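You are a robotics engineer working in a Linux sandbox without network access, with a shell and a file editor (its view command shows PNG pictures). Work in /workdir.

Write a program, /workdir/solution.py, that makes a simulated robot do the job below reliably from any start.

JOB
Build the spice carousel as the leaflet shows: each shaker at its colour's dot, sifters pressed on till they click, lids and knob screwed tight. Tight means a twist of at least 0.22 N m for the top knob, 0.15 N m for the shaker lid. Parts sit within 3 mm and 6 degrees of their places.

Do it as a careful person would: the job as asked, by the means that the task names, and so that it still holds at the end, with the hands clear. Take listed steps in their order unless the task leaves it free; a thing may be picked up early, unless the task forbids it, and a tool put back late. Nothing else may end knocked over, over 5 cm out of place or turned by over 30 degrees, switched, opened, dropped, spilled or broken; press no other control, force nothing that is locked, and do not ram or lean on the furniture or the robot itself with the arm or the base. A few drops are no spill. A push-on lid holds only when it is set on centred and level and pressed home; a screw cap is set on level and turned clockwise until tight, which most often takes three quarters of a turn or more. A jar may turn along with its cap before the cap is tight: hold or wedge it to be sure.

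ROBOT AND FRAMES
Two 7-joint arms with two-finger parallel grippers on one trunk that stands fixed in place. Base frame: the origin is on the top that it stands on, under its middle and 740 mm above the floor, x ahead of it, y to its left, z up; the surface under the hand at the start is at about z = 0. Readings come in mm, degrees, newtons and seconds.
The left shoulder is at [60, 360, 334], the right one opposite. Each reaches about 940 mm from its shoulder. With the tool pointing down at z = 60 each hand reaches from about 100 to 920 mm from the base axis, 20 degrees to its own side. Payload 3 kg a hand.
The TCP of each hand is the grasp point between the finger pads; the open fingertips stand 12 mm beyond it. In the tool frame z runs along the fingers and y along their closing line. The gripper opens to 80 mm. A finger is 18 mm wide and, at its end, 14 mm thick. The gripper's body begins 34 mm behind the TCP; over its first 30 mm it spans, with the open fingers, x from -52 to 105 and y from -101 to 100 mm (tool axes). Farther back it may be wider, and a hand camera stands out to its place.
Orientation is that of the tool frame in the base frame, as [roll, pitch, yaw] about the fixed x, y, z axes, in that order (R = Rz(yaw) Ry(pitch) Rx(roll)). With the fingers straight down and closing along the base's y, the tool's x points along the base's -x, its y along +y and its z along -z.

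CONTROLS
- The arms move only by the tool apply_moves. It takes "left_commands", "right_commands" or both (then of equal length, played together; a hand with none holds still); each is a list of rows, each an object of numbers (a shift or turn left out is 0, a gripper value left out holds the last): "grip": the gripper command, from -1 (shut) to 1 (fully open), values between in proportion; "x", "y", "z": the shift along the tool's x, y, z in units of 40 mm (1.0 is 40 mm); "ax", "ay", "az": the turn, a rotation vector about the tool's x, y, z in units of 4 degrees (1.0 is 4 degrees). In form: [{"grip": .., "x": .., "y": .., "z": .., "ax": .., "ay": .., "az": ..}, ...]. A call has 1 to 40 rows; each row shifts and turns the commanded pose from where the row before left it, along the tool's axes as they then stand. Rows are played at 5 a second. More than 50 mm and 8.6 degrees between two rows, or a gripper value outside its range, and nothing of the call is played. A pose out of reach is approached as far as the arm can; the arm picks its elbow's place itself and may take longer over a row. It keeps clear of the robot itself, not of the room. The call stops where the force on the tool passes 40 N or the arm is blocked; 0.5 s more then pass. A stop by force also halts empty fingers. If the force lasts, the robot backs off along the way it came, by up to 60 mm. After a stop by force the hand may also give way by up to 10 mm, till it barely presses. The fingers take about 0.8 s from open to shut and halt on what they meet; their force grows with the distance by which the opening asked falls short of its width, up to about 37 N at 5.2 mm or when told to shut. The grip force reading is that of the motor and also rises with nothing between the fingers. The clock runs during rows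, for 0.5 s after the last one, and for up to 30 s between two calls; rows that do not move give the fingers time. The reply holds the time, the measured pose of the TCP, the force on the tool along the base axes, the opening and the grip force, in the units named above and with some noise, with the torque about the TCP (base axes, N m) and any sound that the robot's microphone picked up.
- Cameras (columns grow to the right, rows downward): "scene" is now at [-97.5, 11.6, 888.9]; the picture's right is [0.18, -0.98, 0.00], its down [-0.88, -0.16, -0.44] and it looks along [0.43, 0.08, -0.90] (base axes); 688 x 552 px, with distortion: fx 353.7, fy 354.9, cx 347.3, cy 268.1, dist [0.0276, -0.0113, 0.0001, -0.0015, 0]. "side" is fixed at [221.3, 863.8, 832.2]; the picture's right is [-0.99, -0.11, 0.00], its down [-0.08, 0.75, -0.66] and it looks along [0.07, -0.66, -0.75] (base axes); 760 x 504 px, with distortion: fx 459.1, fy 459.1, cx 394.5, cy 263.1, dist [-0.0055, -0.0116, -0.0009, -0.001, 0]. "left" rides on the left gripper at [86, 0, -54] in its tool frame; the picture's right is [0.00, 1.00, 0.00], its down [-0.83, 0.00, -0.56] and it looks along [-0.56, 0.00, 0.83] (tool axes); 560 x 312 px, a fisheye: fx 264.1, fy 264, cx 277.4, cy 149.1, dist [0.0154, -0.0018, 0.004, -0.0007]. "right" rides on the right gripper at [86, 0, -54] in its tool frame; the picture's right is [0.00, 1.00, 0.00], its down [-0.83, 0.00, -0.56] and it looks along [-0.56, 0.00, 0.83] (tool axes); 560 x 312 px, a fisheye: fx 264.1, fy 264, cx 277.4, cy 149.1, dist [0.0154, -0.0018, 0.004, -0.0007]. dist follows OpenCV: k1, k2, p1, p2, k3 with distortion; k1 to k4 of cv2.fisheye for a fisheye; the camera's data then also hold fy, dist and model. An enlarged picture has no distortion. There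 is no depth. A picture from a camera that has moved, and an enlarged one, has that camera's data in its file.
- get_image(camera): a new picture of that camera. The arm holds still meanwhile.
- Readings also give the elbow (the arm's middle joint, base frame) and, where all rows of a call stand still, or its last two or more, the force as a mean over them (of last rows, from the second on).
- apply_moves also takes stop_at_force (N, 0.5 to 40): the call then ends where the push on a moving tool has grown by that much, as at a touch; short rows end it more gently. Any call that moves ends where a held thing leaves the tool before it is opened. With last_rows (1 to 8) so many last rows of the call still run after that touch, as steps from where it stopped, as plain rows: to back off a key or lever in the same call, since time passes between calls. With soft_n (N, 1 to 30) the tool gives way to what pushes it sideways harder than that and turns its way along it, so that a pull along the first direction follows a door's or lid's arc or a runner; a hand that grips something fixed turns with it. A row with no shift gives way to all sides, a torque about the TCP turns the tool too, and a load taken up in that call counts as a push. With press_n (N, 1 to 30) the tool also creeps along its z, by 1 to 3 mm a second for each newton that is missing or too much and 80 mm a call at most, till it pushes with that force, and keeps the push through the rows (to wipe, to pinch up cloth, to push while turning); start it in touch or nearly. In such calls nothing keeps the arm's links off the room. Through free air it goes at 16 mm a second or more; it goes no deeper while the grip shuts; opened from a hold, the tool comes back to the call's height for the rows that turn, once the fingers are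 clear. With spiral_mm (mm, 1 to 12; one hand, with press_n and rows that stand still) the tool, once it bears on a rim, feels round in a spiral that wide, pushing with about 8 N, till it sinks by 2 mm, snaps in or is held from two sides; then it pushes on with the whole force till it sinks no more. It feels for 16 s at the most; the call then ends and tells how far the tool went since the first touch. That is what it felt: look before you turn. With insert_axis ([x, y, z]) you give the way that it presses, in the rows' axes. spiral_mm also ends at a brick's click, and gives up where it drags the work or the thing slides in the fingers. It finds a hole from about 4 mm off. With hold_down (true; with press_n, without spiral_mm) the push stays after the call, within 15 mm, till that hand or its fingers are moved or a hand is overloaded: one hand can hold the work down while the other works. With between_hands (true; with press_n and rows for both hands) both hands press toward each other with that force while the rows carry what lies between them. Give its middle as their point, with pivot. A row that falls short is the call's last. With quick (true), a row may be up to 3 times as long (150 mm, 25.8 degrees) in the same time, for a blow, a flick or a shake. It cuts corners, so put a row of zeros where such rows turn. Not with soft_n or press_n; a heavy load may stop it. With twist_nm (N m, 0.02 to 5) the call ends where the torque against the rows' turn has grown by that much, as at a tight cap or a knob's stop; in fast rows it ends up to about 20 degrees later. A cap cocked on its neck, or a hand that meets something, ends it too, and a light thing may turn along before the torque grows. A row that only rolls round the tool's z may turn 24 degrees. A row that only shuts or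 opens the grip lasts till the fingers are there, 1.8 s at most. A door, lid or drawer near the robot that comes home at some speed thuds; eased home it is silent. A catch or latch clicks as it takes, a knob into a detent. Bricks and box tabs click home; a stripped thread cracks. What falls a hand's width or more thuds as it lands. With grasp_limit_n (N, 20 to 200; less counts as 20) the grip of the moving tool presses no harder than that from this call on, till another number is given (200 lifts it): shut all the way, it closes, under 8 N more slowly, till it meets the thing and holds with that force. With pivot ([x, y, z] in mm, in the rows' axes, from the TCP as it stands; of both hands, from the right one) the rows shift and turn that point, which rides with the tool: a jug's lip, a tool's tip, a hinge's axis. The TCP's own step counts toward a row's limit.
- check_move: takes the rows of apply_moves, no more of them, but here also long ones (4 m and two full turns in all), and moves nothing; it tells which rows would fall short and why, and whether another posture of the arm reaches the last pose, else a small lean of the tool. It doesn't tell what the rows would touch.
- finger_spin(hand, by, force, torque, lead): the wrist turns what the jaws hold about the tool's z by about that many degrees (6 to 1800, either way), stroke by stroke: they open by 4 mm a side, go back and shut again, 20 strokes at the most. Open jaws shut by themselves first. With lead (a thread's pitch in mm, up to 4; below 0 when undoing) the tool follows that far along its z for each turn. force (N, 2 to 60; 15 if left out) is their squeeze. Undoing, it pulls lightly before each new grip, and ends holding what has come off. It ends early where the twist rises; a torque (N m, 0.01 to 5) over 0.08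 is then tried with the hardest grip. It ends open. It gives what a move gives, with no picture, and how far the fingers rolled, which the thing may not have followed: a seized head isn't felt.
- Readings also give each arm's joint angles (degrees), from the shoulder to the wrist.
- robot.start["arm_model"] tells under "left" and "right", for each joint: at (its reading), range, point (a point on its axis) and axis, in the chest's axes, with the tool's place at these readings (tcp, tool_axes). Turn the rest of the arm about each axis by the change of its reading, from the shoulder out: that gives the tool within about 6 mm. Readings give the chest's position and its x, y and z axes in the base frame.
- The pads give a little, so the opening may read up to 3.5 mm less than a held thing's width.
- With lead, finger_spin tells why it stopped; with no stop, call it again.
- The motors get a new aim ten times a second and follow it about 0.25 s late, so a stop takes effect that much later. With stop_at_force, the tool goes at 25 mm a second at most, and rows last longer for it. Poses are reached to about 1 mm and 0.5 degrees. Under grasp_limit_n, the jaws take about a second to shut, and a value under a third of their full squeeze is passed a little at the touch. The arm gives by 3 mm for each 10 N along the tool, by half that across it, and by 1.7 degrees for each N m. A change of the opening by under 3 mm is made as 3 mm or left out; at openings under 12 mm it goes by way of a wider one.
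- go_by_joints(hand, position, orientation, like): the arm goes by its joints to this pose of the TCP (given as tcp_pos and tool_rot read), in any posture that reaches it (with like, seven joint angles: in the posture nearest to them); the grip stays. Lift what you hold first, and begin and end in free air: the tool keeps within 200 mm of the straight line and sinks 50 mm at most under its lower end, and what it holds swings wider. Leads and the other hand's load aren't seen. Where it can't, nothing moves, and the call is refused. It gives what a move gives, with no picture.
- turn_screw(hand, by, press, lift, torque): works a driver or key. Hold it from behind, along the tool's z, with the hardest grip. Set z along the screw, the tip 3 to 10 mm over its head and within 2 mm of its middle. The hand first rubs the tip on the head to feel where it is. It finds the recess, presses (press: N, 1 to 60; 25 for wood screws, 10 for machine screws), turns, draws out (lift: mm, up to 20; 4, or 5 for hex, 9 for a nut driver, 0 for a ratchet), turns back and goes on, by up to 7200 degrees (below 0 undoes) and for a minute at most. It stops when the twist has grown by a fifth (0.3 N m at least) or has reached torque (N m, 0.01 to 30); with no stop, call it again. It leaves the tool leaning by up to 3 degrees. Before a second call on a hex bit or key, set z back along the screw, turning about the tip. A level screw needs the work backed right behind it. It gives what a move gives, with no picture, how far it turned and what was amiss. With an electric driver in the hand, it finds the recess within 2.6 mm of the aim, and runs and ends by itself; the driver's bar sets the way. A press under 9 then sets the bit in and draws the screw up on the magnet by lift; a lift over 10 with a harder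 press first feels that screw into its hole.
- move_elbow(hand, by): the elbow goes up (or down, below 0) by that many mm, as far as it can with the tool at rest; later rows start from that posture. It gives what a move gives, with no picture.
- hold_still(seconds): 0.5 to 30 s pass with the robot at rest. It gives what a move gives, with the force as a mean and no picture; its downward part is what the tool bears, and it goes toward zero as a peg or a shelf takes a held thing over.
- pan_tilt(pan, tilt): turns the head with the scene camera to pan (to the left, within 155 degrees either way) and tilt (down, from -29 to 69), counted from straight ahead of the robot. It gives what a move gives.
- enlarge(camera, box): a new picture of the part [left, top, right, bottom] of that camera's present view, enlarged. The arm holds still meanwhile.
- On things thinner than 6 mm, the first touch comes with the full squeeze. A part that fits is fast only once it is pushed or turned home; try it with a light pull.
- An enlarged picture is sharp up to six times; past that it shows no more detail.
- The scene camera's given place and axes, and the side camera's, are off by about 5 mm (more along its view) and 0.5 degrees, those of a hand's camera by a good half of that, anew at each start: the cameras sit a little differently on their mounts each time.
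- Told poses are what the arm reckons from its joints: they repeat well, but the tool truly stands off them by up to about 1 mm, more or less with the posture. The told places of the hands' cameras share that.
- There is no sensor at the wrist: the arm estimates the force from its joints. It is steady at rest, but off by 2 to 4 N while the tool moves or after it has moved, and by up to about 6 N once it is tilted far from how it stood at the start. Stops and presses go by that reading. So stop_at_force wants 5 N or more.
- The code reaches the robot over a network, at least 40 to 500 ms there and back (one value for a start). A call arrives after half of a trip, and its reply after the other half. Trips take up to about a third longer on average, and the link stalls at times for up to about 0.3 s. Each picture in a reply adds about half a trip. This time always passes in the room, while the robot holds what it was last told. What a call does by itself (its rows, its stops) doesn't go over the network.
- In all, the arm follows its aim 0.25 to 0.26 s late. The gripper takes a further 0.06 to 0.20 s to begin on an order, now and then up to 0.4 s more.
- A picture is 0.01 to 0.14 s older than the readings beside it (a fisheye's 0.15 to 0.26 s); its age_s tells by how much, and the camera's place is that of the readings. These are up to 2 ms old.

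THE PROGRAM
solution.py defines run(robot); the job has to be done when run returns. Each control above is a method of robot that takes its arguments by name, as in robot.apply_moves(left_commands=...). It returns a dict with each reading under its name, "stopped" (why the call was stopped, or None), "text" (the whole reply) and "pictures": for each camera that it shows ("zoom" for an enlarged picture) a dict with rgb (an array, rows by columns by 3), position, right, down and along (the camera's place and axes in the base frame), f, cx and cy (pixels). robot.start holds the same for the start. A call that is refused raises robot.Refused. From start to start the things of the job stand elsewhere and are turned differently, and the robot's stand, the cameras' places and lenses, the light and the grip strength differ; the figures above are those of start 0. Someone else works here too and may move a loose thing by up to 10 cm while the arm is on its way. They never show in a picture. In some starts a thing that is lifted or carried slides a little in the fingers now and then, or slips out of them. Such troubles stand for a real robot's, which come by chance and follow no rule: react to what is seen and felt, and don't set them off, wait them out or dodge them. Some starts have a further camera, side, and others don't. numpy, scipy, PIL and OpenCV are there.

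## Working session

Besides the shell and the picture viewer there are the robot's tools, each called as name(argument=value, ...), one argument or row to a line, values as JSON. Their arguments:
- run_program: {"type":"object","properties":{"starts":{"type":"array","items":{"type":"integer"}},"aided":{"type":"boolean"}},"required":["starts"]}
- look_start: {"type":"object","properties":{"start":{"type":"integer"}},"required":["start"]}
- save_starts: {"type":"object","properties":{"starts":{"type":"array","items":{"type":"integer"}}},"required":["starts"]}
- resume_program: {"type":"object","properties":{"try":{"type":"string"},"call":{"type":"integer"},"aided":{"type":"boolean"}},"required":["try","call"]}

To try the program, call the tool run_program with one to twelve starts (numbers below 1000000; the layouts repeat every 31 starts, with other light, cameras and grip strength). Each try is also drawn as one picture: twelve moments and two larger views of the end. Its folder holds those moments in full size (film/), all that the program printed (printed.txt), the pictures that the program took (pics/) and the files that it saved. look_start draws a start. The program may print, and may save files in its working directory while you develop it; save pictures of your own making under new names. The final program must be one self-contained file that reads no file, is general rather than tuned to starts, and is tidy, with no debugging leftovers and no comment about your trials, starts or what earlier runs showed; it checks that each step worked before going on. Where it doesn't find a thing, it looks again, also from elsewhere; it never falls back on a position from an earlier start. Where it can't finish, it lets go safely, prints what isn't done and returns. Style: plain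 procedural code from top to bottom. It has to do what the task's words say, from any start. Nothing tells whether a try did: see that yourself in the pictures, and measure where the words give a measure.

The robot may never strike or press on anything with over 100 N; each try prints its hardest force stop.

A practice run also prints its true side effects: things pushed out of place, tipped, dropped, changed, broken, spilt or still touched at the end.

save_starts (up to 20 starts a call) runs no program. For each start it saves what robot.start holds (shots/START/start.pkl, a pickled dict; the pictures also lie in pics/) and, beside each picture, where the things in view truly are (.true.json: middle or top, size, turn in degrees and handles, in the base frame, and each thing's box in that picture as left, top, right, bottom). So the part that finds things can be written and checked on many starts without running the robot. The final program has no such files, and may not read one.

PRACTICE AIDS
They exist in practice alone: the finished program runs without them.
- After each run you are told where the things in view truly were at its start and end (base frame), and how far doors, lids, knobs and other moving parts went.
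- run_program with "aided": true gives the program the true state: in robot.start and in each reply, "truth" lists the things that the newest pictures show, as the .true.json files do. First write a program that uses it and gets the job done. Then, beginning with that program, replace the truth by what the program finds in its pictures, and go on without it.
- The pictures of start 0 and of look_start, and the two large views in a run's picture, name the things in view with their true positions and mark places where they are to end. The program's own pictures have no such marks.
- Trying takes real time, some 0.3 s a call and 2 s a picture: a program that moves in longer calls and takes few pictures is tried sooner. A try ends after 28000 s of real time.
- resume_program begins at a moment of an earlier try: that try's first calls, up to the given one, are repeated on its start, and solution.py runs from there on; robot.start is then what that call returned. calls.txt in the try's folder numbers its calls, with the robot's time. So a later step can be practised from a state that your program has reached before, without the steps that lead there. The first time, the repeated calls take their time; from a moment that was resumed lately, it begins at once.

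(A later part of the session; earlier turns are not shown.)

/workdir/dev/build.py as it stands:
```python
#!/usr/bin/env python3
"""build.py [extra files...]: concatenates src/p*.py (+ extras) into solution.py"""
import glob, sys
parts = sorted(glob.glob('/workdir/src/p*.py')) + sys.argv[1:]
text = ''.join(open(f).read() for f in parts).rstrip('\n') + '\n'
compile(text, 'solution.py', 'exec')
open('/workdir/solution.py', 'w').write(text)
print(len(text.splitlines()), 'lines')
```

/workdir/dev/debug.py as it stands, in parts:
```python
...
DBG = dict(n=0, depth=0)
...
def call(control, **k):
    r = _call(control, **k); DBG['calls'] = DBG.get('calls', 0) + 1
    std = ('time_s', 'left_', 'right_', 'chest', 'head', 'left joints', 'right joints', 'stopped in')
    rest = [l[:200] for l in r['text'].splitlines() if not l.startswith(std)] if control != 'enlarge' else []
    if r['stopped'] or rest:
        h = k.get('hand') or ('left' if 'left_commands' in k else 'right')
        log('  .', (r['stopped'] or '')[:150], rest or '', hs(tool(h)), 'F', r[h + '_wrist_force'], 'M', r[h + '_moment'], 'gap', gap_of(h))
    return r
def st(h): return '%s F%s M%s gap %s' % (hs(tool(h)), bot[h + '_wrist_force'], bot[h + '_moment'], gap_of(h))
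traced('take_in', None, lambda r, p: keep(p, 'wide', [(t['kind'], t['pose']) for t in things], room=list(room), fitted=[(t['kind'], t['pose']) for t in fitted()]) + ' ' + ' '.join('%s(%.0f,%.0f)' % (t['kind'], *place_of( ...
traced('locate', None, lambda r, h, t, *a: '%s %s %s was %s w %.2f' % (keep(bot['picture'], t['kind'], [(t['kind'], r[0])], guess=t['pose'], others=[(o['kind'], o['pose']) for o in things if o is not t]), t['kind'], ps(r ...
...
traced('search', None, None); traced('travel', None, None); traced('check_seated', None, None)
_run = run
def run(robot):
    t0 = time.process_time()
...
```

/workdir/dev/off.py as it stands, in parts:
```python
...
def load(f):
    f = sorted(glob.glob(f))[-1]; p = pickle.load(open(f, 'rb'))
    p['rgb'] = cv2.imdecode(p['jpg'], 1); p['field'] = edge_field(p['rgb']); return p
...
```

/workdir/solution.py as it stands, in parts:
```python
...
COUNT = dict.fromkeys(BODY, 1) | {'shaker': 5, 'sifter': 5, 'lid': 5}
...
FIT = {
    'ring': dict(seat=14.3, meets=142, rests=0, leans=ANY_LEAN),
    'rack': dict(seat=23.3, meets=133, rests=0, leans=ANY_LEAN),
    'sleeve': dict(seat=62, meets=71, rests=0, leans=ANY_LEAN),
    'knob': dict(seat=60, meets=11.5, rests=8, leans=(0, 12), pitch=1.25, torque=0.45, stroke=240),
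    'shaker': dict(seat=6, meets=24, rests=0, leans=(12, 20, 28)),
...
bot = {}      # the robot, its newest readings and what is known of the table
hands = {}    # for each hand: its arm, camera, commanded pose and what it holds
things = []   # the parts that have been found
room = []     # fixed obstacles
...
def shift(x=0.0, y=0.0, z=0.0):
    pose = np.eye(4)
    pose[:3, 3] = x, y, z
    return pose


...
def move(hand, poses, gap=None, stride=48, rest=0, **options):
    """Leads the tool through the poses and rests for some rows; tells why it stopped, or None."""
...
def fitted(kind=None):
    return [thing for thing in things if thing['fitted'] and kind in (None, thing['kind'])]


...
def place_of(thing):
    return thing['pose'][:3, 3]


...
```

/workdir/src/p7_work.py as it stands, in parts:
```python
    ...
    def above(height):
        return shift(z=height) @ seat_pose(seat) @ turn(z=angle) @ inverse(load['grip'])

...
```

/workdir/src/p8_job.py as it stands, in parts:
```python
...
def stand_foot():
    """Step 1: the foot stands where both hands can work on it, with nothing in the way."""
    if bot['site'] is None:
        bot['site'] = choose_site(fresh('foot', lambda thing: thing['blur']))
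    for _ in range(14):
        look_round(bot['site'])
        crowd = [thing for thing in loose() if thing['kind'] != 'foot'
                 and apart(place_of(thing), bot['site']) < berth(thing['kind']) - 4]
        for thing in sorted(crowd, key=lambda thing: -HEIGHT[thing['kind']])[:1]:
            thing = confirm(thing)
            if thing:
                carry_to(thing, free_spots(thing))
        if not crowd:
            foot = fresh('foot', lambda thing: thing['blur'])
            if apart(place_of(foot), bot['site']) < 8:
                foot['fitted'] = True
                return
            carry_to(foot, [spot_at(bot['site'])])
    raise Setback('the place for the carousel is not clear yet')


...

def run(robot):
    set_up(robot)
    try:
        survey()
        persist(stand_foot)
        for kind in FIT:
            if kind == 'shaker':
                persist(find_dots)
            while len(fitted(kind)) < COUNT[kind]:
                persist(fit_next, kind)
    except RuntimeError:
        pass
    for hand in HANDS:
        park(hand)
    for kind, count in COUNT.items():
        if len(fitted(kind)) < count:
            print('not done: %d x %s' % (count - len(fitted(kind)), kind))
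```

```bash
cd /workdir; wc -l src/*.py; cut -c1-230 runs/015_start6/log.txt | head -90
```

```text
   94 src/p0_head.py
  137 src/p1_geom.py
  176 src/p2_vision.py
  167 src/p3_robot.py
  224 src/p4_find.py
  252 src/p5_plan.py
  195 src/p6_look.py
  228 src/p7_work.py
  162 src/p8_job.py
 1635 total
   9.7 c6  take_in -> e001 lid(332,-274) lid(327,-431) lid(327,-78) sifter(189,-239) sifter(336,-338) | 5 loose
   9.7 c7  take_in -> e002 lid(327,-431) sifter(336,-338) foot(335,186) shaker(412,-233) lid(403,-112) lid(327,-78) lid(332,-274) lid(414,70) sifter(238,-58) sifter(188,-239) sifter(150,-56) sifter(338,70) sifter(443,-40) | 13 loo
   9.7 c8  take_in -> e003 lid(327,-431) sifter(336,-338) shaker(412,-233) lid(403,-112) lid(327,-78) lid(332,-274) sifter(238,-58) sifter(188,-239) sifter(150,-56) sifter(443,-40) foot(335,186) ring(473,224) lid(428,71) sleeve(27
   9.7 c9  take_in -> e004 lid(327,-431) sifter(336,-338) shaker(412,-233) lid(403,-112) lid(327,-78) lid(332,-274) sifter(238,-58) sifter(188,-239) sifter(150,-56) sifter(443,-40) foot(335,186) ring(473,224) lid(428,71) sleeve(27
   9.7 c10  take_in -> e005 lid(327,-78) sifter(238,-58) sifter(188,-239) sifter(150,-56) sifter(443,-40) foot(335,186) ring(473,224) lid(428,71) sleeve(272,320) sifter(338,70) rack(384,554) shaker(491,-218) shaker(412,-233) shake
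   9.7 c11  take_in -> e006 sifter(238,-58) sifter(188,-239) sifter(150,-56) sleeve(272,320) rack(384,554) lid(327,-431) sifter(336,-338) foot(335,187) shaker(411,-37) shaker(412,-233) shaker(491,-218) shaker(603,-151) shaker(502,
   9.7 c12  take_in -> e007 sifter(238,-58) sifter(188,-239) sifter(150,-56) rack(384,554) lid(327,-431) sifter(336,-338) shaker(411,-37) shaker(412,-233) shaker(491,-218) shaker(603,-151) shaker(502,-42) lid(327,-78) lid(403,-112
   9.7 c13  take_in -> e008 sifter(238,-58) sifter(188,-239) sifter(150,-56) lid(327,-431) sifter(336,-338) shaker(411,-37) shaker(412,-233) shaker(491,-218) shaker(603,-151) shaker(502,-42) lid(327,-78) lid(403,-112) lid(332,-274
   9.7 c13  calibrate left
  36.3 c17   take_in -> e009 foot(350,179) shaker(424,-44) lid(338,-86) lid(416,-122) lid(342,-286) sifter(351,65) sifter(247,-65) sifter(158,-62) sifter(196,-248) sifter(346,-350) | 20 loose
  42.2 c19   locate -> e010 sifter (246.0 -63.5 0.8 y0.0 t0.0) was (247.5 -65.2 0.4 y0.0 t0.0) w 0.79
  45.0 c21   locate -> e011 sifter (245.7 -64.0 0.6 y0.0 t0.0) was (247.5 -65.2 0.4 y0.0 t0.0) w 0.78
  49.5 c23   locate -> e012 sifter (247.4 -66.0 1.0 y0.0 t0.0) was (247.5 -65.2 0.4 y0.0 t0.0) w 0.79
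  52.7 c25   locate -> e013 sifter (246.7 -65.4 1.0 y0.0 t0.0) was (247.5 -65.2 0.4 y0.0 t0.0) w 0.78
  57.5 c27   locate -> e014 sifter (246.2 -67.5 1.4 y0.0 t0.0) was (247.5 -65.2 0.4 y0.0 t0.0) w 0.78
  62.0 c29   locate -> e015 sifter (244.3 -67.9 1.0 y0.0 t0.0) was (247.5 -65.2 0.4 y0.0 t0.0) w 0.77
  64.8 c31   locate -> e016 sifter (243.5 -68.6 1.8 y0.0 t0.0) was (247.5 -65.2 0.4 y0.0 t0.0) w 0.80
  73.2 c33   take_in -> e017 lid(334,-86) lid(410,-122) lid(437,63) lid(339,-285) sifter(347,64) sifter(154,-62) sifter(243,-66) sifter(192,-248) | 20 loose
  73.2 c33  calibrate -> [-1.37 -0.85  0.38  0.4   0.47  0.28]
  73.2 c33  calibrate right
  89.3 c38   take_in -> e018 foot(348,182) shaker(423,-46) ring(491,220) lid(442,64) lid(337,-88) lid(415,-124) sifter(350,64) sifter(246,-67) | 20 loose
  96.9 c40   locate -> e019 sifter (349.3 65.1 4.5 y0.0 t0.0) was (350.3 63.9 0.8 y0.0 t0.0) w 0.83
  99.7 c42   locate -> e020 sifter (348.8 65.3 4.6 y0.0 t0.0) was (350.3 63.9 0.8 y0.0 t0.0) w 0.78
 104.4 c44   locate -> e021 sifter (349.5 64.4 4.4 y0.0 t0.0) was (350.3 63.9 0.8 y0.0 t0.0) w 0.81
 107.6 c46   locate -> e022 sifter (348.8 62.2 4.3 y0.0 t0.0) was (350.3 63.9 0.8 y0.0 t0.0) w 0.78
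 112.5 c48   locate -> e023 sifter (348.4 61.9 3.9 y0.0 t0.0) was (350.3 63.9 0.8 y0.0 t0.0) w 0.82
 116.5 c50   locate -> e024 sifter (345.1 62.6 3.8 y0.0 t0.0) was (350.3 63.9 0.8 y0.0 t0.0) w 0.80
 119.3 c52   locate -> e025 sifter (346.6 61.8 3.8 y0.0 t0.0) was (350.3 63.9 0.8 y0.0 t0.0) w 0.81
 125.0 c54   take_in -> e026 foot(344,181) shaker(420,-45) ring(484,218) lid(438,64) lid(334,-86) lid(412,-121) sifter(347,64) sifter(244,-66) | 20 loose
 125.0 c54  calibrate -> [-2.32  1.46  3.66 -0.06  0.41 -0.31]
 125.0 c54  correct_head -> e027 (3.1 -5.0 8.3 y-0.3 t0.4) leaflet (637.9 138.0 130.5 y0.0 t61.0) table [775.0, -535.0, 815.0]
 130.1 c56  take_in -> e028 foot(344,181) ring(484,218) lid(438,65) sleeve(281,317) sifter(347,64) knob(504,316) | 20 loose
 130.1 c56  choose_site -> [280. 120.   0.] foot [344.4 181.5   1. ]
 134.3 c58  take_in -> e029 foot(344,182) lid(438,65) lid(334,-86) sleeve(281,317) sifter(347,64) knob(503,316) | 20 loose
 138.8 c60  take_in -> e030 foot(344,181) shaker(420,-45) ring(484,218) lid(438,64) lid(334,-87) lid(411,-122) sifter(244,-67) sifter(347,64) | 20 loose
 138.8 c60  plan_carry -> sifter [346.8  63.5   0.4] ('right', '(346.8 63.5 14.5 h250.0 l-0.0)', '(460.0 140.0 0.0 y0.0 t0.0)')
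 138.8 c60  take right sifter
 144.4 c62   locate -> e031 sifter (347.2 64.0 -0.1 y0.0 t0.0) was (346.8 63.5 0.4 y0.0 t0.0) w 0.78
 150.0 c66   fit_in_hand -> e032 sifter reach 2 shift [-0.6 -0.1  0.3] turn [-0.  -0.1 -0. ] w 0.71
 152.7 c67  take -> (347.1 63.5 83.9 h250.0 l-0.0) F[0.9, 0.3, -2.2] M[-0.01, -0.04, 0.0] gap 34.7
 152.7 c67  bring right
 157.1 c69   fit_in_hand -> e033 sifter reach 2 shift [-0.2 -0.   0.1] turn [ 0.  -0.1 -0. ] w 0.67
 160.1 c71   fit_in_hand -> e034 sifter reach 2 shift [-0.1  0.   0.1] turn [-0.  -0.1 -0. ] w 0.73
 163.5 c73  bring -> stroke 0 over -0.1 off [0.9 0.6] (460.8 140.6 14.2 h219.5 l-0.1) F[-1.2, -0.7, 2.5] M[0.1, -0.14, -0.01] gap 34.7 J [ 52.  44.  -0. 104.   1.  32.  11.]
 170.4 c77  take_in -> e035 foot(344,182) ring(484,218) lid(438,65) lid(335,-86) sleeve(281,317) sifter(461,141) knob(504,316) | 20 loose
 174.8 c79  take_in -> e036 foot(344,181) ring(484,218) lid(438,65) sleeve(281,317) sifter(461,141) knob(504,316) | 20 loose
 174.8 c79  plan_carry -> foot [344.3 181.4   1. ] ('right', '(344.3 181.4 128.0 h240.0 l-0.0)', '(280.0 120.0 0.0 y0.0 t0.0)')
 174.8 c79  take right foot
 180.5 c81   locate -> e037 foot (344.5 182.3 -0.6 y0.0 t0.0) was (344.3 181.4 1.0 y0.0 t0.0) w 0.67
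 186.9 c85   fit_in_hand -> e038 foot reach 2 shift [ 0.2 -0.5  0.1] turn [ 0.  0. -0.] w 0.71
 189.5 c86  take -> (343.5 181.6 197.5 h240.1 l-0.2) F[-0.8, 0.8, -14.9] M[-0.15, -0.13, 0.1] gap 9.8
 189.5 c86  bring right
 192.3 c88   fit_in_hand -> e039 foot reach 2 shift [-0.2  0.1  0.1] turn [-0.  -0.2 -0. ] w 0.71
 195.3 c90   fit_in_hand -> e040 foot reach 2 shift [-0.  -0.1  0.3] turn [0.  0.1 0. ] w 0.73
 199.2 c92     . stopped in row 2 (right hand): the force on the tool changed by as much as was asked; the commanded pose now lies on the row's line, as far along as t  (279.3 118.9 128.0 h240.2 l-0.3) F [-0.9, 0.4, -14.1] M [-0.0
 199.2 c92  bring -> stroke 0 over -0.4 off [-0.8 -0.6] (279.3 118.9 128.0 h240.2 l-0.3) F[-0.9, 0.4, -14.1] M[-0.03, -0.17, 0.03] gap 9.8 J [ 56.  16.   9. 132.  -4.  33.   8.]
 205.0 c96  take_in -> e041 foot(279,118) lid(438,64) lid(335,-86) sleeve(281,317) sifter(461,141) sifter(245,-65) knob(504,316) | 20 loose
 208.8 c98  take_in -> e042 foot(279,118) lid(438,64) lid(335,-86) sleeve(281,316) sifter(460,140) sifter(245,-65) knob(503,316) | 20 loose
 208.8 c98  fit_next =========== ring
 216.5 c100   take_in -> e043 ring(486,219) lid(439,65) sleeve(282,317) sifter(462,141) knob(506,316) | 19 loose
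 216.5 c100   open_seats -> 1
 216.5 c100   plan_carry -> ring [485.5 218.8   0.7] ('right', '(485.5 218.8 13.5 h200.0 l-0.0)', '(279.1 118.1 14.9 y0.0 t0.0)')
 216.5 c100   take right ring
 225.9 c102    locate -> e044 ring (484.5 218.8 0.4 y0.0 t0.0) was (485.5 218.8 0.7 y0.0 t0.0) w 0.79
 231.7 c106    fit_in_hand -> e045 ring reach 2 shift [-0.3 -0.1 -0.7] turn [-0.  -0.2 -0. ] w 0.77
 234.3 c107   take -> (484.1 218.4 82.3 h199.8 l-0.0) F[0.7, 0.9, -3.2] M[-0.11, 0.05, -0.04] gap 49.1
 234.3 c107   bring right
 238.3 c109    fit_in_hand -> e046 ring reach 2 shift [0. 0. 0.] turn [0. 0. 0.] w 0.73
 238.3 c110    locate -> e047 foot (279.6 119.2 -1.5 y0.0 t0.0) was (279.1 118.1 0.6 y0.0 t0.0) w 0.71
 241.3 c112    fit_in_hand -> e048 ring reach 2 shift [-0. -0. -0.] turn [ 0. -0.  0.] w 0.70
 243.5 c113    !! bring TypeError('slice indices must be integers or None or have an __index__ method')
 243.5 c113  Traceback (most recent call last):
  File "solution.py", line 1695, in run
    try: _run(robot)
         ~~~~^^^^^^^
  File "solution.py", line 1628, in run
    persist(fit_next, kind)
    ~~~~~~~^^^^^^^^^^^^^^^^
  File "solution.py", line 1503, in persist
    return step(*arguments)
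  File "solution.py", line 1656, in outer
    try: r = inner(*a, **k)
             ~~~~~^^^^^^^^^
  File "solution.py", line 1594, in fit_next
    stroke = bring(hand, seat)
  File "solution.py", line 1656, in outer
    try: r = inner(*a, **k)
             ~~~~~^^^^^^^^^
  File "solution.py", line 1375, in bring
    move(hand, [above(seat['meets'] - 4), above(goal)][goal > seat['meets'] - 4:], stride=3, stop_at_force=7)
```

```bash
cd /workdir; python3 - <<'E'
s=open('src/p7_work.py').read()
s=s.replace("move(hand, [above(seat['meets'] - 4), above(goal)][goal > seat['meets'] - 4:], stride=3, stop_at_force=7)","move(hand, [above(goal)], stride=3, stop_at_force=7)")
open('src/p7_work.py','w').write(s)
s=open('src/p8_job.py').read()
s=s.replace("foot['fitted'] = True","foot.update(fitted=True, pose=shift(*place_of(foot)[:2]))")
s=s.replace('''def run(robot):
    set_up(robot)
    try:
        survey()
        persist(stand_foot)
        for kind in FIT:
            if kind == 'shaker':
                persist(find_dots)
            while len(fitted(kind)) < COUNT[kind]:
                persist(fit_next, kind)
''','''def build():
    if not fitted():
        persist(stand_foot)
    for kind in FIT:
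        if kind == 'shaker' and not fitted(kind):
            persist(find_dots)
        while len(fitted(kind)) < COUNT[kind]:
            persist(fit_next, kind)


def run(robot):
    set_up(robot)
    try:
        survey()
        build()
''')
open('src/p8_job.py','w').write(s)
s=open('dev/debug.py').read()
s=s.replace("if t['seen'] == bot['time_s'])","if t['seen'] == bot['time_s'] and 'tool' in p)")
s=s.replace("_run = run\n","""_persist = persist
def persist(step, *a):
    pickle.dump((things, hands, room, {k: v for k, v in bot.items() if k not in ('robot', 'pictures', 'picture')}, DBG, bot['robot'].start), open('state_c%04d.pkl' % DBG.get('calls', 0), 'wb'))
    return _persist(step, *a)
RESUME = None
def restore(robot):
    t, h, r, b, d, start = pickle.load(open(RESUME, 'rb'))
    now = {k: v for k, v in robot.start.items() if k != 'pictures'}
    robot.start.update(start)
    things[:] = t; hands.update(h); room[:] = r; bot.update(b, robot=robot); bot.update(now); DBG.update(d)
_set_up, _survey = set_up, survey
def set_up(robot): restore(robot) if RESUME else _set_up(robot)
def survey(): RESUME or _survey()
_run = run
""")
s=s.replace("(r['stopped'] or '')[:150]","(r['stopped'] or '').split(';')[0].replace('the force on the tool changed by as much as was asked', 'touch')[11:170]")
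open('dev/debug.py','w').write(s)
E
cat > dev/mk <<'E'
#!/bin/bash
# mk [run call]: builds the logging version, optionally resuming from a checkpoint
cd /workdir; python3 dev/build.py dev/debug.py
if [ -n "$1" ]; then f=$(ls /workdir/runs/$1*/state_c$(printf %04d $2).pkl); sed -i "s#^RESUME = None#RESUME = '$f'#" solution.py; echo $f; fi
E
chmod +x dev/mk; dev/mk
```

```text
1715 lines
```

run_program(
  starts=[6,0,2],
)

```text
start 6: the program crashed; ended at 407 s after 183 calls; force stops 0; side effects: pressed on back wall east with the arm or base; picture: runs/016_start6/film.png
truly, at the start (base frame, mm): carousel foot middle [344.0, 182.0, 79.0], turned -5.0 degrees; glide ring middle [485.0, 219.0, 5.0], turned -90.0 degrees; jar rack middle [395.0, 552.0, 31.0], turned -137.0 degrees; handle sleeve middle [281.0, 317.0, 30.0], turned -159.0 degrees; cumin shaker middle [419.0, -244.0, 42.0], turned 154.0 degrees; chilli shaker middle [419.0, -44.0, 42.0], turned 152.0 degrees; garlic shaker middle [614.0, -162.0, 42.0], turned 66.0 degrees; oregano shaker middle [513.0, -50.0, 42.0], turned 81.0 degrees; paprika shaker middle [500.0, -229.0, 42.0], turned -28.0 degrees; top knob middle [505.0, 317.0, 12.0], turned -104.0 degrees; sifter middle [347.0, 64.0, 5.0], turned -166.0 degrees; shaker lid middle [438.0, 65.0, 12.0], turned 35.0 degrees; sifter middle [244.0, -66.0, 5.0], turned 165.0 degrees; shaker lid middle [411.0, -121.0, 12.0], turned -109.0 degrees; sifter middle [155.0, -63.0, 5.0], turned -120.0 degrees; shaker lid middle [334.0, -86.0, 12.0], turned -80.0 degrees
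truly, at the end (base frame, mm): carousel foot middle [280.0, 118.0, 79.0], turned -4.0 degrees; glide ring middle [280.0, 118.0, 19.0], turned -84.0 degrees; jar rack middle [280.0, 118.0, 54.0], turned 164.0 degrees; handle sleeve middle [279.0, 118.0, 115.0], turned -158.0 degrees; cumin shaker middle [419.0, -244.0, 42.0], turned 154.0 degrees; chilli shaker middle [419.0, -44.0, 42.0], turned 152.0 degrees; garlic shaker middle [614.0, -162.0, 42.0], turned 66.0 degrees; oregano shaker middle [513.0, -50.0, 42.0], turned 81.0 degrees; paprika shaker middle [500.0, -229.0, 42.0], turned -28.0 degrees; top knob middle [505.0, 317.0, 12.0], turned -104.0 degrees; sifter middle [460.0, 141.0, 5.0], turned 164.0 degrees; shaker lid middle [438.0, 65.0, 12.0], turned 35.0 degrees; sifter middle [244.0, -66.0, 5.0], turned 165.0 degrees; shaker lid middle [411.0, -121.0, 12.0], turned -109.0 degrees; sifter middle [155.0, -63.0, 5.0], turned -120.0 degrees; shaker lid middle [334.0, -86.0, 12.0], turned -80.0 degrees
390 s: the right hand was stopped: stopped in row 11 (right hand): the arm was blocked (forearm on something outside); the commanded pose is now the measured one
393 s: the right hand was stopped: stopped in row 3 (right hand): the arm was blocked (forearm on something outside); the commanded pose is now the measured one
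395 s: the right hand was stopped: stopped in row 3 (right hand): the arm was blocked (forearm on something outside); the commanded pose is now the measured one
397 s: the right hand was stopped: stopped in row 4 (right hand): the arm was blocked (forearm on something outside); the commanded pose is now the measured one
399 s: the right hand was stopped: stopped in row 2 (right hand): the arm was blocked (forearm on something outside); the commanded pose is now the measured one
402 s: the right hand was stopped: stopped in row 3 (right hand): the arm was blocked (forearm on something outside); the commanded pose is now the measured one
404 s: the right hand was stopped: stopped in row 3 (right hand): the arm was blocked (forearm on something outside); the commanded pose is now the measured one
Traceback (most recent call last):
  File "solution.py", line 1713, in run
    try: _run(robot)
         ~~~~^^^^^^^
  File "solution.py", line 1637, in run
    park(hand)
    ~~~~^^^^^^
  File "solution.py", line 1072, in park
    go(hand, route(hand, goal, 80), 80, rest=1)
    ~~^^^^^^^^^^^^^^^^^^^^^^^^^^^^^^^^^^^^^^^^^
  File "solution.py", line 1064, in go
    raise Setback('the %s hand was stopped: %s' % (hand, stopped))
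<run_path>.Setback: the right hand was stopped: stopped in row 4 (right hand): the arm was blocked (forearm on something outside); the commanded pose is now the measured one

start 0: the program ran to its end; ended at 268 s after 104 calls; force stops 0; side effects: none; picture: runs/016_start0/film.png
truly, at the start (base frame, mm): carousel foot middle [227.0, 332.0, 79.0], turned 83.0 degrees; glide ring middle [164.0, 153.0, 5.0], turned 142.0 degrees; jar rack middle [448.0, 515.0, 31.0], turned -6.0 degrees; handle sleeve middle [317.0, 208.0, 30.0], turned -165.0 degrees; cumin shaker middle [389.0, -247.0, 42.0], turned -124.0 degrees; chilli shaker middle [498.0, 112.0, 42.0], turned -37.0 degrees; garlic shaker middle [517.0, -303.0, 42.0], turned -119.0 degrees; oregano shaker middle [386.0, -86.0, 42.0], turned 131.0 degrees; paprika shaker middle [636.0, -132.0, 42.0], turned -167.0 degrees; top knob middle [431.0, 285.0, 12.0], turned -143.0 degrees; sifter middle [287.0, 149.0, 5.0], turned 104.0 degrees; shaker lid middle [331.0, 72.0, 12.0], turned 147.0 degrees; sifter middle [120.0, -2.0, 5.0], turned -167.0 degrees; shaker lid middle [310.0, -28.0, 12.0], turned -169.0 degrees; sifter middle [130.0, -133.0, 5.0], turned -99.0 degrees; shaker lid middle [459.0, -170.0, 12.0], turned 154.0 degrees
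truly, at the end (base frame, mm): carousel foot middle [227.0, 332.0, 79.0], turned 83.0 degrees; glide ring middle [164.0, 153.0, 5.0], turned 142.0 degrees; jar rack middle [448.0, 515.0, 31.0], turned -6.0 degrees; handle sleeve middle [317.0, 208.0, 30.0], turned -165.0 degrees; cumin shaker middle [389.0, -247.0, 42.0], turned -124.0 degrees; chilli shaker middle [498.0, 112.0, 42.0], turned -37.0 degrees; garlic shaker middle [517.0, -303.0, 42.0], turned -119.0 degrees; oregano shaker middle [386.0, -86.0, 42.0], turned 131.0 degrees; paprika shaker middle [636.0, -132.0, 42.0], turned -167.0 degrees; top knob middle [431.0, 285.0, 12.0], turned -143.0 degrees; sifter middle [287.0, 149.0, 5.0], turned 104.0 degrees; shaker lid middle [331.0, 72.0, 12.0], turned 147.0 degrees; sifter middle [120.0, -2.0, 5.0], turned -167.0 degrees; shaker lid middle [310.0, -28.0, 12.0], turned -169.0 degrees; sifter middle [130.0, -133.0, 5.0], turned -99.0 degrees; shaker lid middle [459.0, -170.0, 12.0], turned 154.0 degrees
50 s: the views of the sifter do not agree
84 s: the views of the sifter do not agree
118 s: the views of the sifter do not agree
152 s: the views of the sifter do not agree
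187 s: the views of the sifter do not agree
221 s: the views of the sifter do not agree
255 s: the views of the sifter do not agree
not done: 1 x foot
not done: 1 x ring
not done: 1 x rack
not done: 1 x sleeve
not done: 1 x knob
not done: 5 x shaker
not done: 5 x sifter
not done: 5 x lid

start 2: the program ran to its end; ended at 464 s after 173 calls; force stops 0; side effects: none; picture: runs/016_start2/film.png
truly, at the start (base frame, mm): carousel foot middle [158.0, 190.0, 79.0], turned -21.0 degrees; glide ring middle [205.0, 362.0, 5.0], turned 121.0 degrees; jar rack middle [270.0, 583.0, 31.0], turned -159.0 degrees; handle sleeve middle [399.0, 269.0, 30.0], turned 92.0 degrees; cumin shaker middle [397.0, -121.0, 42.0], turned 100.0 degrees; chilli shaker middle [402.0, 180.0, 42.0], turned 177.0 degrees; garlic shaker middle [474.0, -260.0, 42.0], turned -177.0 degrees; oregano shaker middle [430.0, 4.0, 42.0], turned -174.0 degrees; paprika shaker middle [482.0, -124.0, 42.0], turned 81.0 degrees; top knob middle [403.0, 323.0, 12.0], turned -52.0 degrees; sifter middle [169.0, 61.0, 5.0], turned -5.0 degrees; shaker lid middle [371.0, 88.0, 12.0], turned 115.0 degrees; sifter middle [83.0, 36.0, 5.0], turned -87.0 degrees; shaker lid middle [261.0, 37.0, 12.0], turned -120.0 degrees; sifter middle [116.0, -103.0, 5.0], turned 176.0 degrees; shaker lid middle [362.0, -49.0, 12.0], turned -80.0 degrees
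truly, at the end (base frame, mm): carousel foot middle [158.0, 190.0, 79.0], turned -21.0 degrees; glide ring middle [205.0, 362.0, 5.0], turned 121.0 degrees; jar rack middle [270.0, 583.0, 31.0], turned -159.0 degrees; handle sleeve middle [399.0, 269.0, 30.0], turned 92.0 degrees; cumin shaker middle [397.0, -121.0, 42.0], turned 100.0 degrees; chilli shaker middle [561.0, -19.0, 42.0], turned -179.0 degrees; garlic shaker middle [474.0, -260.0, 42.0], turned -177.0 degrees; oregano shaker middle [430.0, 4.0, 42.0], turned -174.0 degrees; paprika shaker middle [482.0, -124.0, 42.0], turned 81.0 degrees; top knob middle [403.0, 323.0, 12.0], turned -52.0 degrees; sifter middle [169.0, 61.0, 5.0], turned -5.0 degrees; shaker lid middle [600.0, -139.0, 12.0], turned -5.0 degrees; sifter middle [83.0, 36.0, 5.0], turned -87.0 degrees; shaker lid middle [240.0, -20.0, 12.0], turned -120.0 degrees; sifter middle [116.0, -103.0, 5.0], turned 176.0 degrees; shaker lid middle [362.0, -49.0, 12.0], turned -80.0 degrees
290 s: the right hand was stopped: stopped in row 5 (right hand): the arm was blocked (forearm on something outside); the commanded pose is now the measured one
319 s: the right hand was stopped: stopped in row 8 (right hand): the arm was blocked (forearm on something outside); the commanded pose is now the measured one
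347 s: the right hand was stopped: stopped in row 8 (right hand): the arm was blocked (forearm on something outside); the commanded pose is now the measured one
375 s: the right hand was stopped: stopped in row 6 (right hand): the arm was blocked (forearm on something outside); the commanded pose is now the measured one
403 s: the right hand was stopped: stopped in row 5 (right hand): the arm was blocked (forearm on something outside); the commanded pose is now the measured one
432 s: the right hand was stopped: stopped in row 7 (right hand): the arm was blocked (forearm on something outside); the commanded pose is now the measured one
461 s: the right hand was stopped: stopped in row 9 (right hand): the arm was blocked; the commanded pose is now the measured one
not done: 1 x foot
not done: 1 x ring
not done: 1 x rack
not done: 1 x sleeve
not done: 1 x knob
not done: 5 x shaker
not done: 5 x sifter
not done: 5 x lid
```

```bash
cd /workdir; awk '$1>240' runs/016_start6/log.txt | cut -c1-200 | grep -v fit_in_hand | head -50; echo; sed -n 9,20p runs/016_start0/log.txt | cut -c1-200; echo;  awk '$1>265' runs/016_start2/log.txt | cut -c1-200 | head -24
```

```text
 242.3 c113  take_in -> e044 foot(280,118) lid(438,65) lid(335,-86) sleeve(281,317) sifter(459,141) sifter(245,-65) knob(504,317) | 21 loose
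 246.0 c115  take_in -> e045 foot(280,118) lid(438,65) lid(335,-86) sleeve(281,317) sifter(459,140) sifter(245,-65) knob(504,317) | 21 loose
 246.0 c115  fit_next =========== ring
 253.7 c117   take_in -> e046 ring(485,219) lid(439,65) sleeve(281,317) sifter(460,141) knob(506,316) | 20 loose
 253.7 c117   open_seats -> 1
 253.7 c117   plan_carry -> ring [485.3 218.7   0.6] ('right', '(485.3 218.7 13.5 h200.0 l-0.0)', '(280.0 117.6 14.3 y0.0 t0.0)')
 253.7 c117   take right ring
 262.9 c119    locate -> e047 ring (484.7 218.9 0.6 y0.0 t0.0) was (485.3 218.7 0.6 y0.0 t0.0) w 0.79
 271.0 c124   take -> (484.5 218.5 83.2 h199.9 l0.0) F[-0.6, -0.6, -2.4] M[0.13, -0.01, 0.05] gap 49.1
 271.0 c124   bring right
 275.0 c127    locate -> e050 foot (280.7 118.2 -1.7 y0.0 t0.0) was (280.0 117.6 0.0 y0.0 t0.0) w 0.72
 284.5 c131   bring -> stroke 0 over 98.0 off [-0.   0.3] (280.4 118.6 125.5 h199.8 l-0.0) F[0.0, 1.0, -1.8] M[-0.28, 0.0, 0.14] gap 49.1 J [ 67.  16.  -2. 132.   1.  32.  45.]
 286.0 c132     .  ['heard: thud'] (280.4 118.6 125.6 h199.9 l0.0) F [0.0, 1.0, -1.6] M [-0.27, 0.01, 0.14] gap 64.0
 287.9 c134   locate -> e052 ring (280.0 118.5 14.1 y0.0 t0.0) was (280.7 118.2 14.3 y0.0 t0.0) w 0.73
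 287.9 c134  fit_next =========== rack
 295.5 c137   take_in -> e053 rack(395,551) | 19 loose
 295.5 c137   open_seats -> 1
 295.5 c137   plan_carry -> rack [395.4 551.5  -1.1] ('left', '(395.4 551.5 58.0 h208.9 l-12.0)', '(280.7 118.2 23.3 y0.0 t0.0)')
 302.7 c139   locate -> e054 foot (280.6 117.9 -1.2 y0.0 t0.0) was (280.7 118.2 0.0 y0.0 t0.0) w 0.69
 302.7 c139   take left rack
 307.6 c141    locate -> e055 rack (395.2 551.7 -1.1 y-11.1 t0.0) was (395.4 551.5 -1.1 y-11.1 t0.0) w 0.76
 315.5 c146   take -> (406.9 558.3 126.0 h209.1 l-12.2) F[2.2, -0.9, -5.9] M[0.05, 0.32, -0.11] gap 29.6
 315.5 c146   bring left
 334.0 c152   bring -> stroke 0 over 45.2 off [-1.1  0.4] (279.0 118.9 125.6 h150.5 l-12.0) F[1.6, -0.8, -3.4] M[0.05, 0.08, -0.02] gap 29.6 J [  9.  -9.  40. 162.  16.  38.   5.]
 337.2 c155   locate -> e059 rack (279.4 118.3 22.1 y1.9 t0.0) was (280.6 117.9 23.3 y0.0 t0.0) w 0.80
 337.2 c155  fit_next =========== sleeve
 348.6 c158   take_in -> e060 sleeve(281,317) sifter(459,141) knob(503,317) | 18 loose
 348.6 c158   open_seats -> 1
 348.6 c158   plan_carry -> sleeve [280.5 317.2   0.3] ('right', '(280.5 317.2 54.0 h230.0 l-0.0)', '(279.4 118.3 85.3 y1.9 t0.0)')
 348.6 c158   take right sleeve
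 356.7 c160    locate -> e061 sleeve (281.0 317.2 -0.2 y0.0 t0.0) was (280.5 317.2 0.3 y0.0 t0.0) w 0.78
 364.7 c165   take -> (281.2 316.8 123.1 h229.8 l-0.3) F[-0.2, 0.0, -2.0] M[-0.03, -0.16, -0.17] gap 25.4
 364.7 c165   bring right
 370.1 c168    locate -> e064 rack (279.2 118.1 22.5 y1.9 t0.0) was (279.4 118.3 23.3 y1.9 t0.0) w 0.79
 381.7 c172   bring -> stroke 0 over -0.6 off [-0.1  0.1] (279.5 118.4 138.1 h231.5 l-0.5) F[-0.1, -1.5, 2.9] M[0.12, -0.18, 0.17] gap 25.4 J [ -3.  39.  69. 128. -51.  49.  48.]
 385.3 c175   locate -> e066 sleeve (279.2 118.1 84.8 y1.9 t0.0) was (279.2 118.1 85.3 y1.9 t0.0) w 0.80
 385.3 c175  fit_next =========== knob
 390.2 c176     . row 11 (right hand): the arm was blocked (forearm on something outside) ['the right forearm leant on something, up to 125 N', 'hardest press of base, trunk or arm so far: 97 N', 'sto
 390.2 c176   !! travel Setback('the right hand was stopped: stopped in row 11 (right hand): the arm was blocked (forearm on something outside); the commanded pose is now the measured one')
 390.2 c176  recover 
 390.2 c176  fit_next =========== knob
 392.8 c177     . row 3 (right hand): the arm was blocked (forearm on something outside) ['the right forearm leant on something, up to 132 N', 'hardest press of base, trunk or arm so far: 97 N', 'stop
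 392.8 c177   !! travel Setback('the right hand was stopped: stopped in row 3 (right hand): the arm was blocked (forearm on something outside); the commanded pose is now the measured one')
 392.8 c177  recover 
 392.8 c177  fit_next =========== knob
 395.4 c178     . row 3 (right hand): the arm was blocked (forearm on something outside) ['the right forearm leant on something, up to 120 N', 'hardest press of base, trunk or arm so far: 97 N', 'stop
 395.4 c178   !! travel Setback('the right hand was stopped: stopped in row 3 (right hand): the arm was blocked (forearm on something outside); the commanded pose is now the measured one')
 395.4 c178  recover 
 395.4 c178  fit_next =========== knob
 397.2 c179     . row 4 (right hand): the arm was blocked (forearm on something outside) ['the right forearm leant on something, up to 216 N', 'hardest press of base, trunk or arm so far: 207 N', 'sto

   9.0 c13  calibrate left
  34.5 c18   take_in -> e009 lid(312,-185) lid(310,-28) sifter(194,-302) sifter(130,-133) sifter(120,-193) sifter(119,-1) | 20 loose
  40.0 c20   locate -> e010 sifter (129.8 -132.5 1.5 y0.0 t0.0) was (129.6 -133.1 0.6 y0.0 t0.0) w 0.77
  43.8 c22   locate -> e011 sifter (130.5 -132.0 1.5 y0.0 t0.0) was (129.6 -133.1 0.6 y0.0 t0.0) w 0.76
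  50.0 c24   locate -> e012 sifter (130.7 -133.8 1.7 y0.0 t0.0) was (129.6 -133.1 0.6 y0.0 t0.0) w 0.82
  50.0 c24   !! calibrate Setback('the views of the sifter do not agree')
  50.0 c24  recover 
  52.4 c26  calibrate left
  68.0 c31   take_in -> e013 lid(312,-185) lid(310,-28) sifter(194,-302) sifter(120,-193) sifter(130,-133) sifter(119,-2) | 20 loose
  74.2 c33   locate -> e014 sifter (129.6 -132.6 1.7 y0.0 t0.0) was (129.7 -133.2 0.6 y0.0 t0.0) w 0.77
  78.0 c35   locate -> e015 sifter (130.6 -131.7 1.6 y0.0 t0.0) was (129.7 -133.2 0.6 y0.0 t0.0) w 0.76
  84.2 c37   locate -> e016 sifter (130.8 -133.8 1.8 y0.0 t0.0) was (129.7 -133.2 0.6 y0.0 t0.0) w 0.83

 266.5 c125  take_in -> e049 shaker(430,4) ring(205,361) lid(362,-49) lid(246,-11) sleeve(399,269) sifter(169,62) knob(402,321) | 20 loose
 278.4 c128  take_in -> e050 foot(158,191) ring(204,363) lid(240,-17) sifter(83,37) sifter(179,-106) sifter(169,63) | 20 loose
 278.4 c128  plan_carry -> foot [157.9 190.9   0.5] ('right', '(157.9 190.9 128.0 h60.0 l-12.0)', '(320.0 140.0 0.0 y0.0 t0.0)')
 278.4 c128  take right foot
 290.5 c130     . row 5 (right hand): the arm was blocked (forearm on something outside) ['the right forearm leant on something, up to 25 N', 'stops so far: 1'] (413.7 -305.5 389.8 h193.0 l-0.8) F [-1
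 290.5 c130   !! travel Setback('the right hand was stopped: stopped in row 5 (right hand): the arm was blocked (forearm on something outside); the commanded pose is now the measured one')
 290.5 c130  recover 
 294.7 c131    .  ['stops so far: 1'] (337.7 173.4 268.3 h242.6 l-25.0) F [-0.5, 0.4, -0.7] M [0.01, 0.03, 0.24] gap 79.7
 294.7 c132  take_in -> e051 shaker(429,4) ring(205,362) lid(362,-49) lid(245,-11) sleeve(398,269) sifter(168,62) knob(402,321) | 20 loose
 301.0 c133    .  ['stops so far: 1'] (430.0 -330.5 400.0 h180.1 l0.0) F [0.7, 0.1, -0.6] M [-0.1, 0.38, 0.3] gap 79.7
 306.5 c134    .  ['stops so far: 1'] (176.8 158.1 268.2 h119.8 l-24.9) F [-1.7, -1.8, 0.5] M [0.08, -0.12, -0.08] gap 79.9
 306.5 c135  take_in -> e052 foot(158,191) ring(204,363) lid(240,-17) sifter(83,37) sifter(179,-107) sifter(169,63) | 20 loose
 306.5 c135  plan_carry -> foot [157.8 191.    0.5] ('right', '(157.8 191.0 128.0 h60.0 l-12.0)', '(320.0 140.0 0.0 y0.0 t0.0)')
 306.5 c135  take right foot
 314.2 c136     .  ['stops so far: 1'] (288.7 699.9 400.4 h240.0 l-0.1) F [-1.0, 0.7, 1.1] M [-0.16, -0.21, 0.02] gap 79.9
 319.0 c137     . row 8 (right hand): the arm was blocked (forearm on something outside) ['the right forearm leant on something, up to 50 N', 'stops so far: 2'] (399.0 -284.0 378.7 h205.3 l-1.3) F [0.
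 319.0 c137   !! travel Setback('the right hand was stopped: stopped in row 8 (right hand): the arm was blocked (forearm on something outside); the commanded pose is now the measured one')
 319.0 c137  recover 
 323.3 c138    .  ['stops so far: 2'] (337.7 174.0 268.6 h242.3 l-25.0) F [-0.3, 0.4, -1.2] M [-0.11, 0.0, 0.06] gap 79.7
 323.3 c139  take_in -> e053 shaker(429,4) lid(362,-49) lid(245,-11) sleeve(398,269) sifter(168,62) knob(402,320) | 20 loose
 329.7 c140    .  ['stops so far: 2'] (430.9 -329.9 400.4 h180.1 l-0.2) F [1.1, -0.4, 0.9] M [0.34, 0.31, 0.15] gap 79.7
 335.2 c141    .  ['stops so far: 2'] (175.6 158.3 269.0 h120.1 l-25.0) F [-0.4, -1.2, -0.2] M [0.03, 0.0, -0.35] gap 79.9
 335.2 c142  take_in -> e054 foot(158,191) ring(204,363) lid(240,-18) sifter(83,37) sifter(169,63) sifter(179,-106) | 20 loose
 335.2 c142  plan_carry -> foot [157.9 190.8   0.4] ('right', '(157.9 190.8 128.0 h60.0 l-12.0)', '(320.0 140.0 0.0 y0.0 t0.0)')
```

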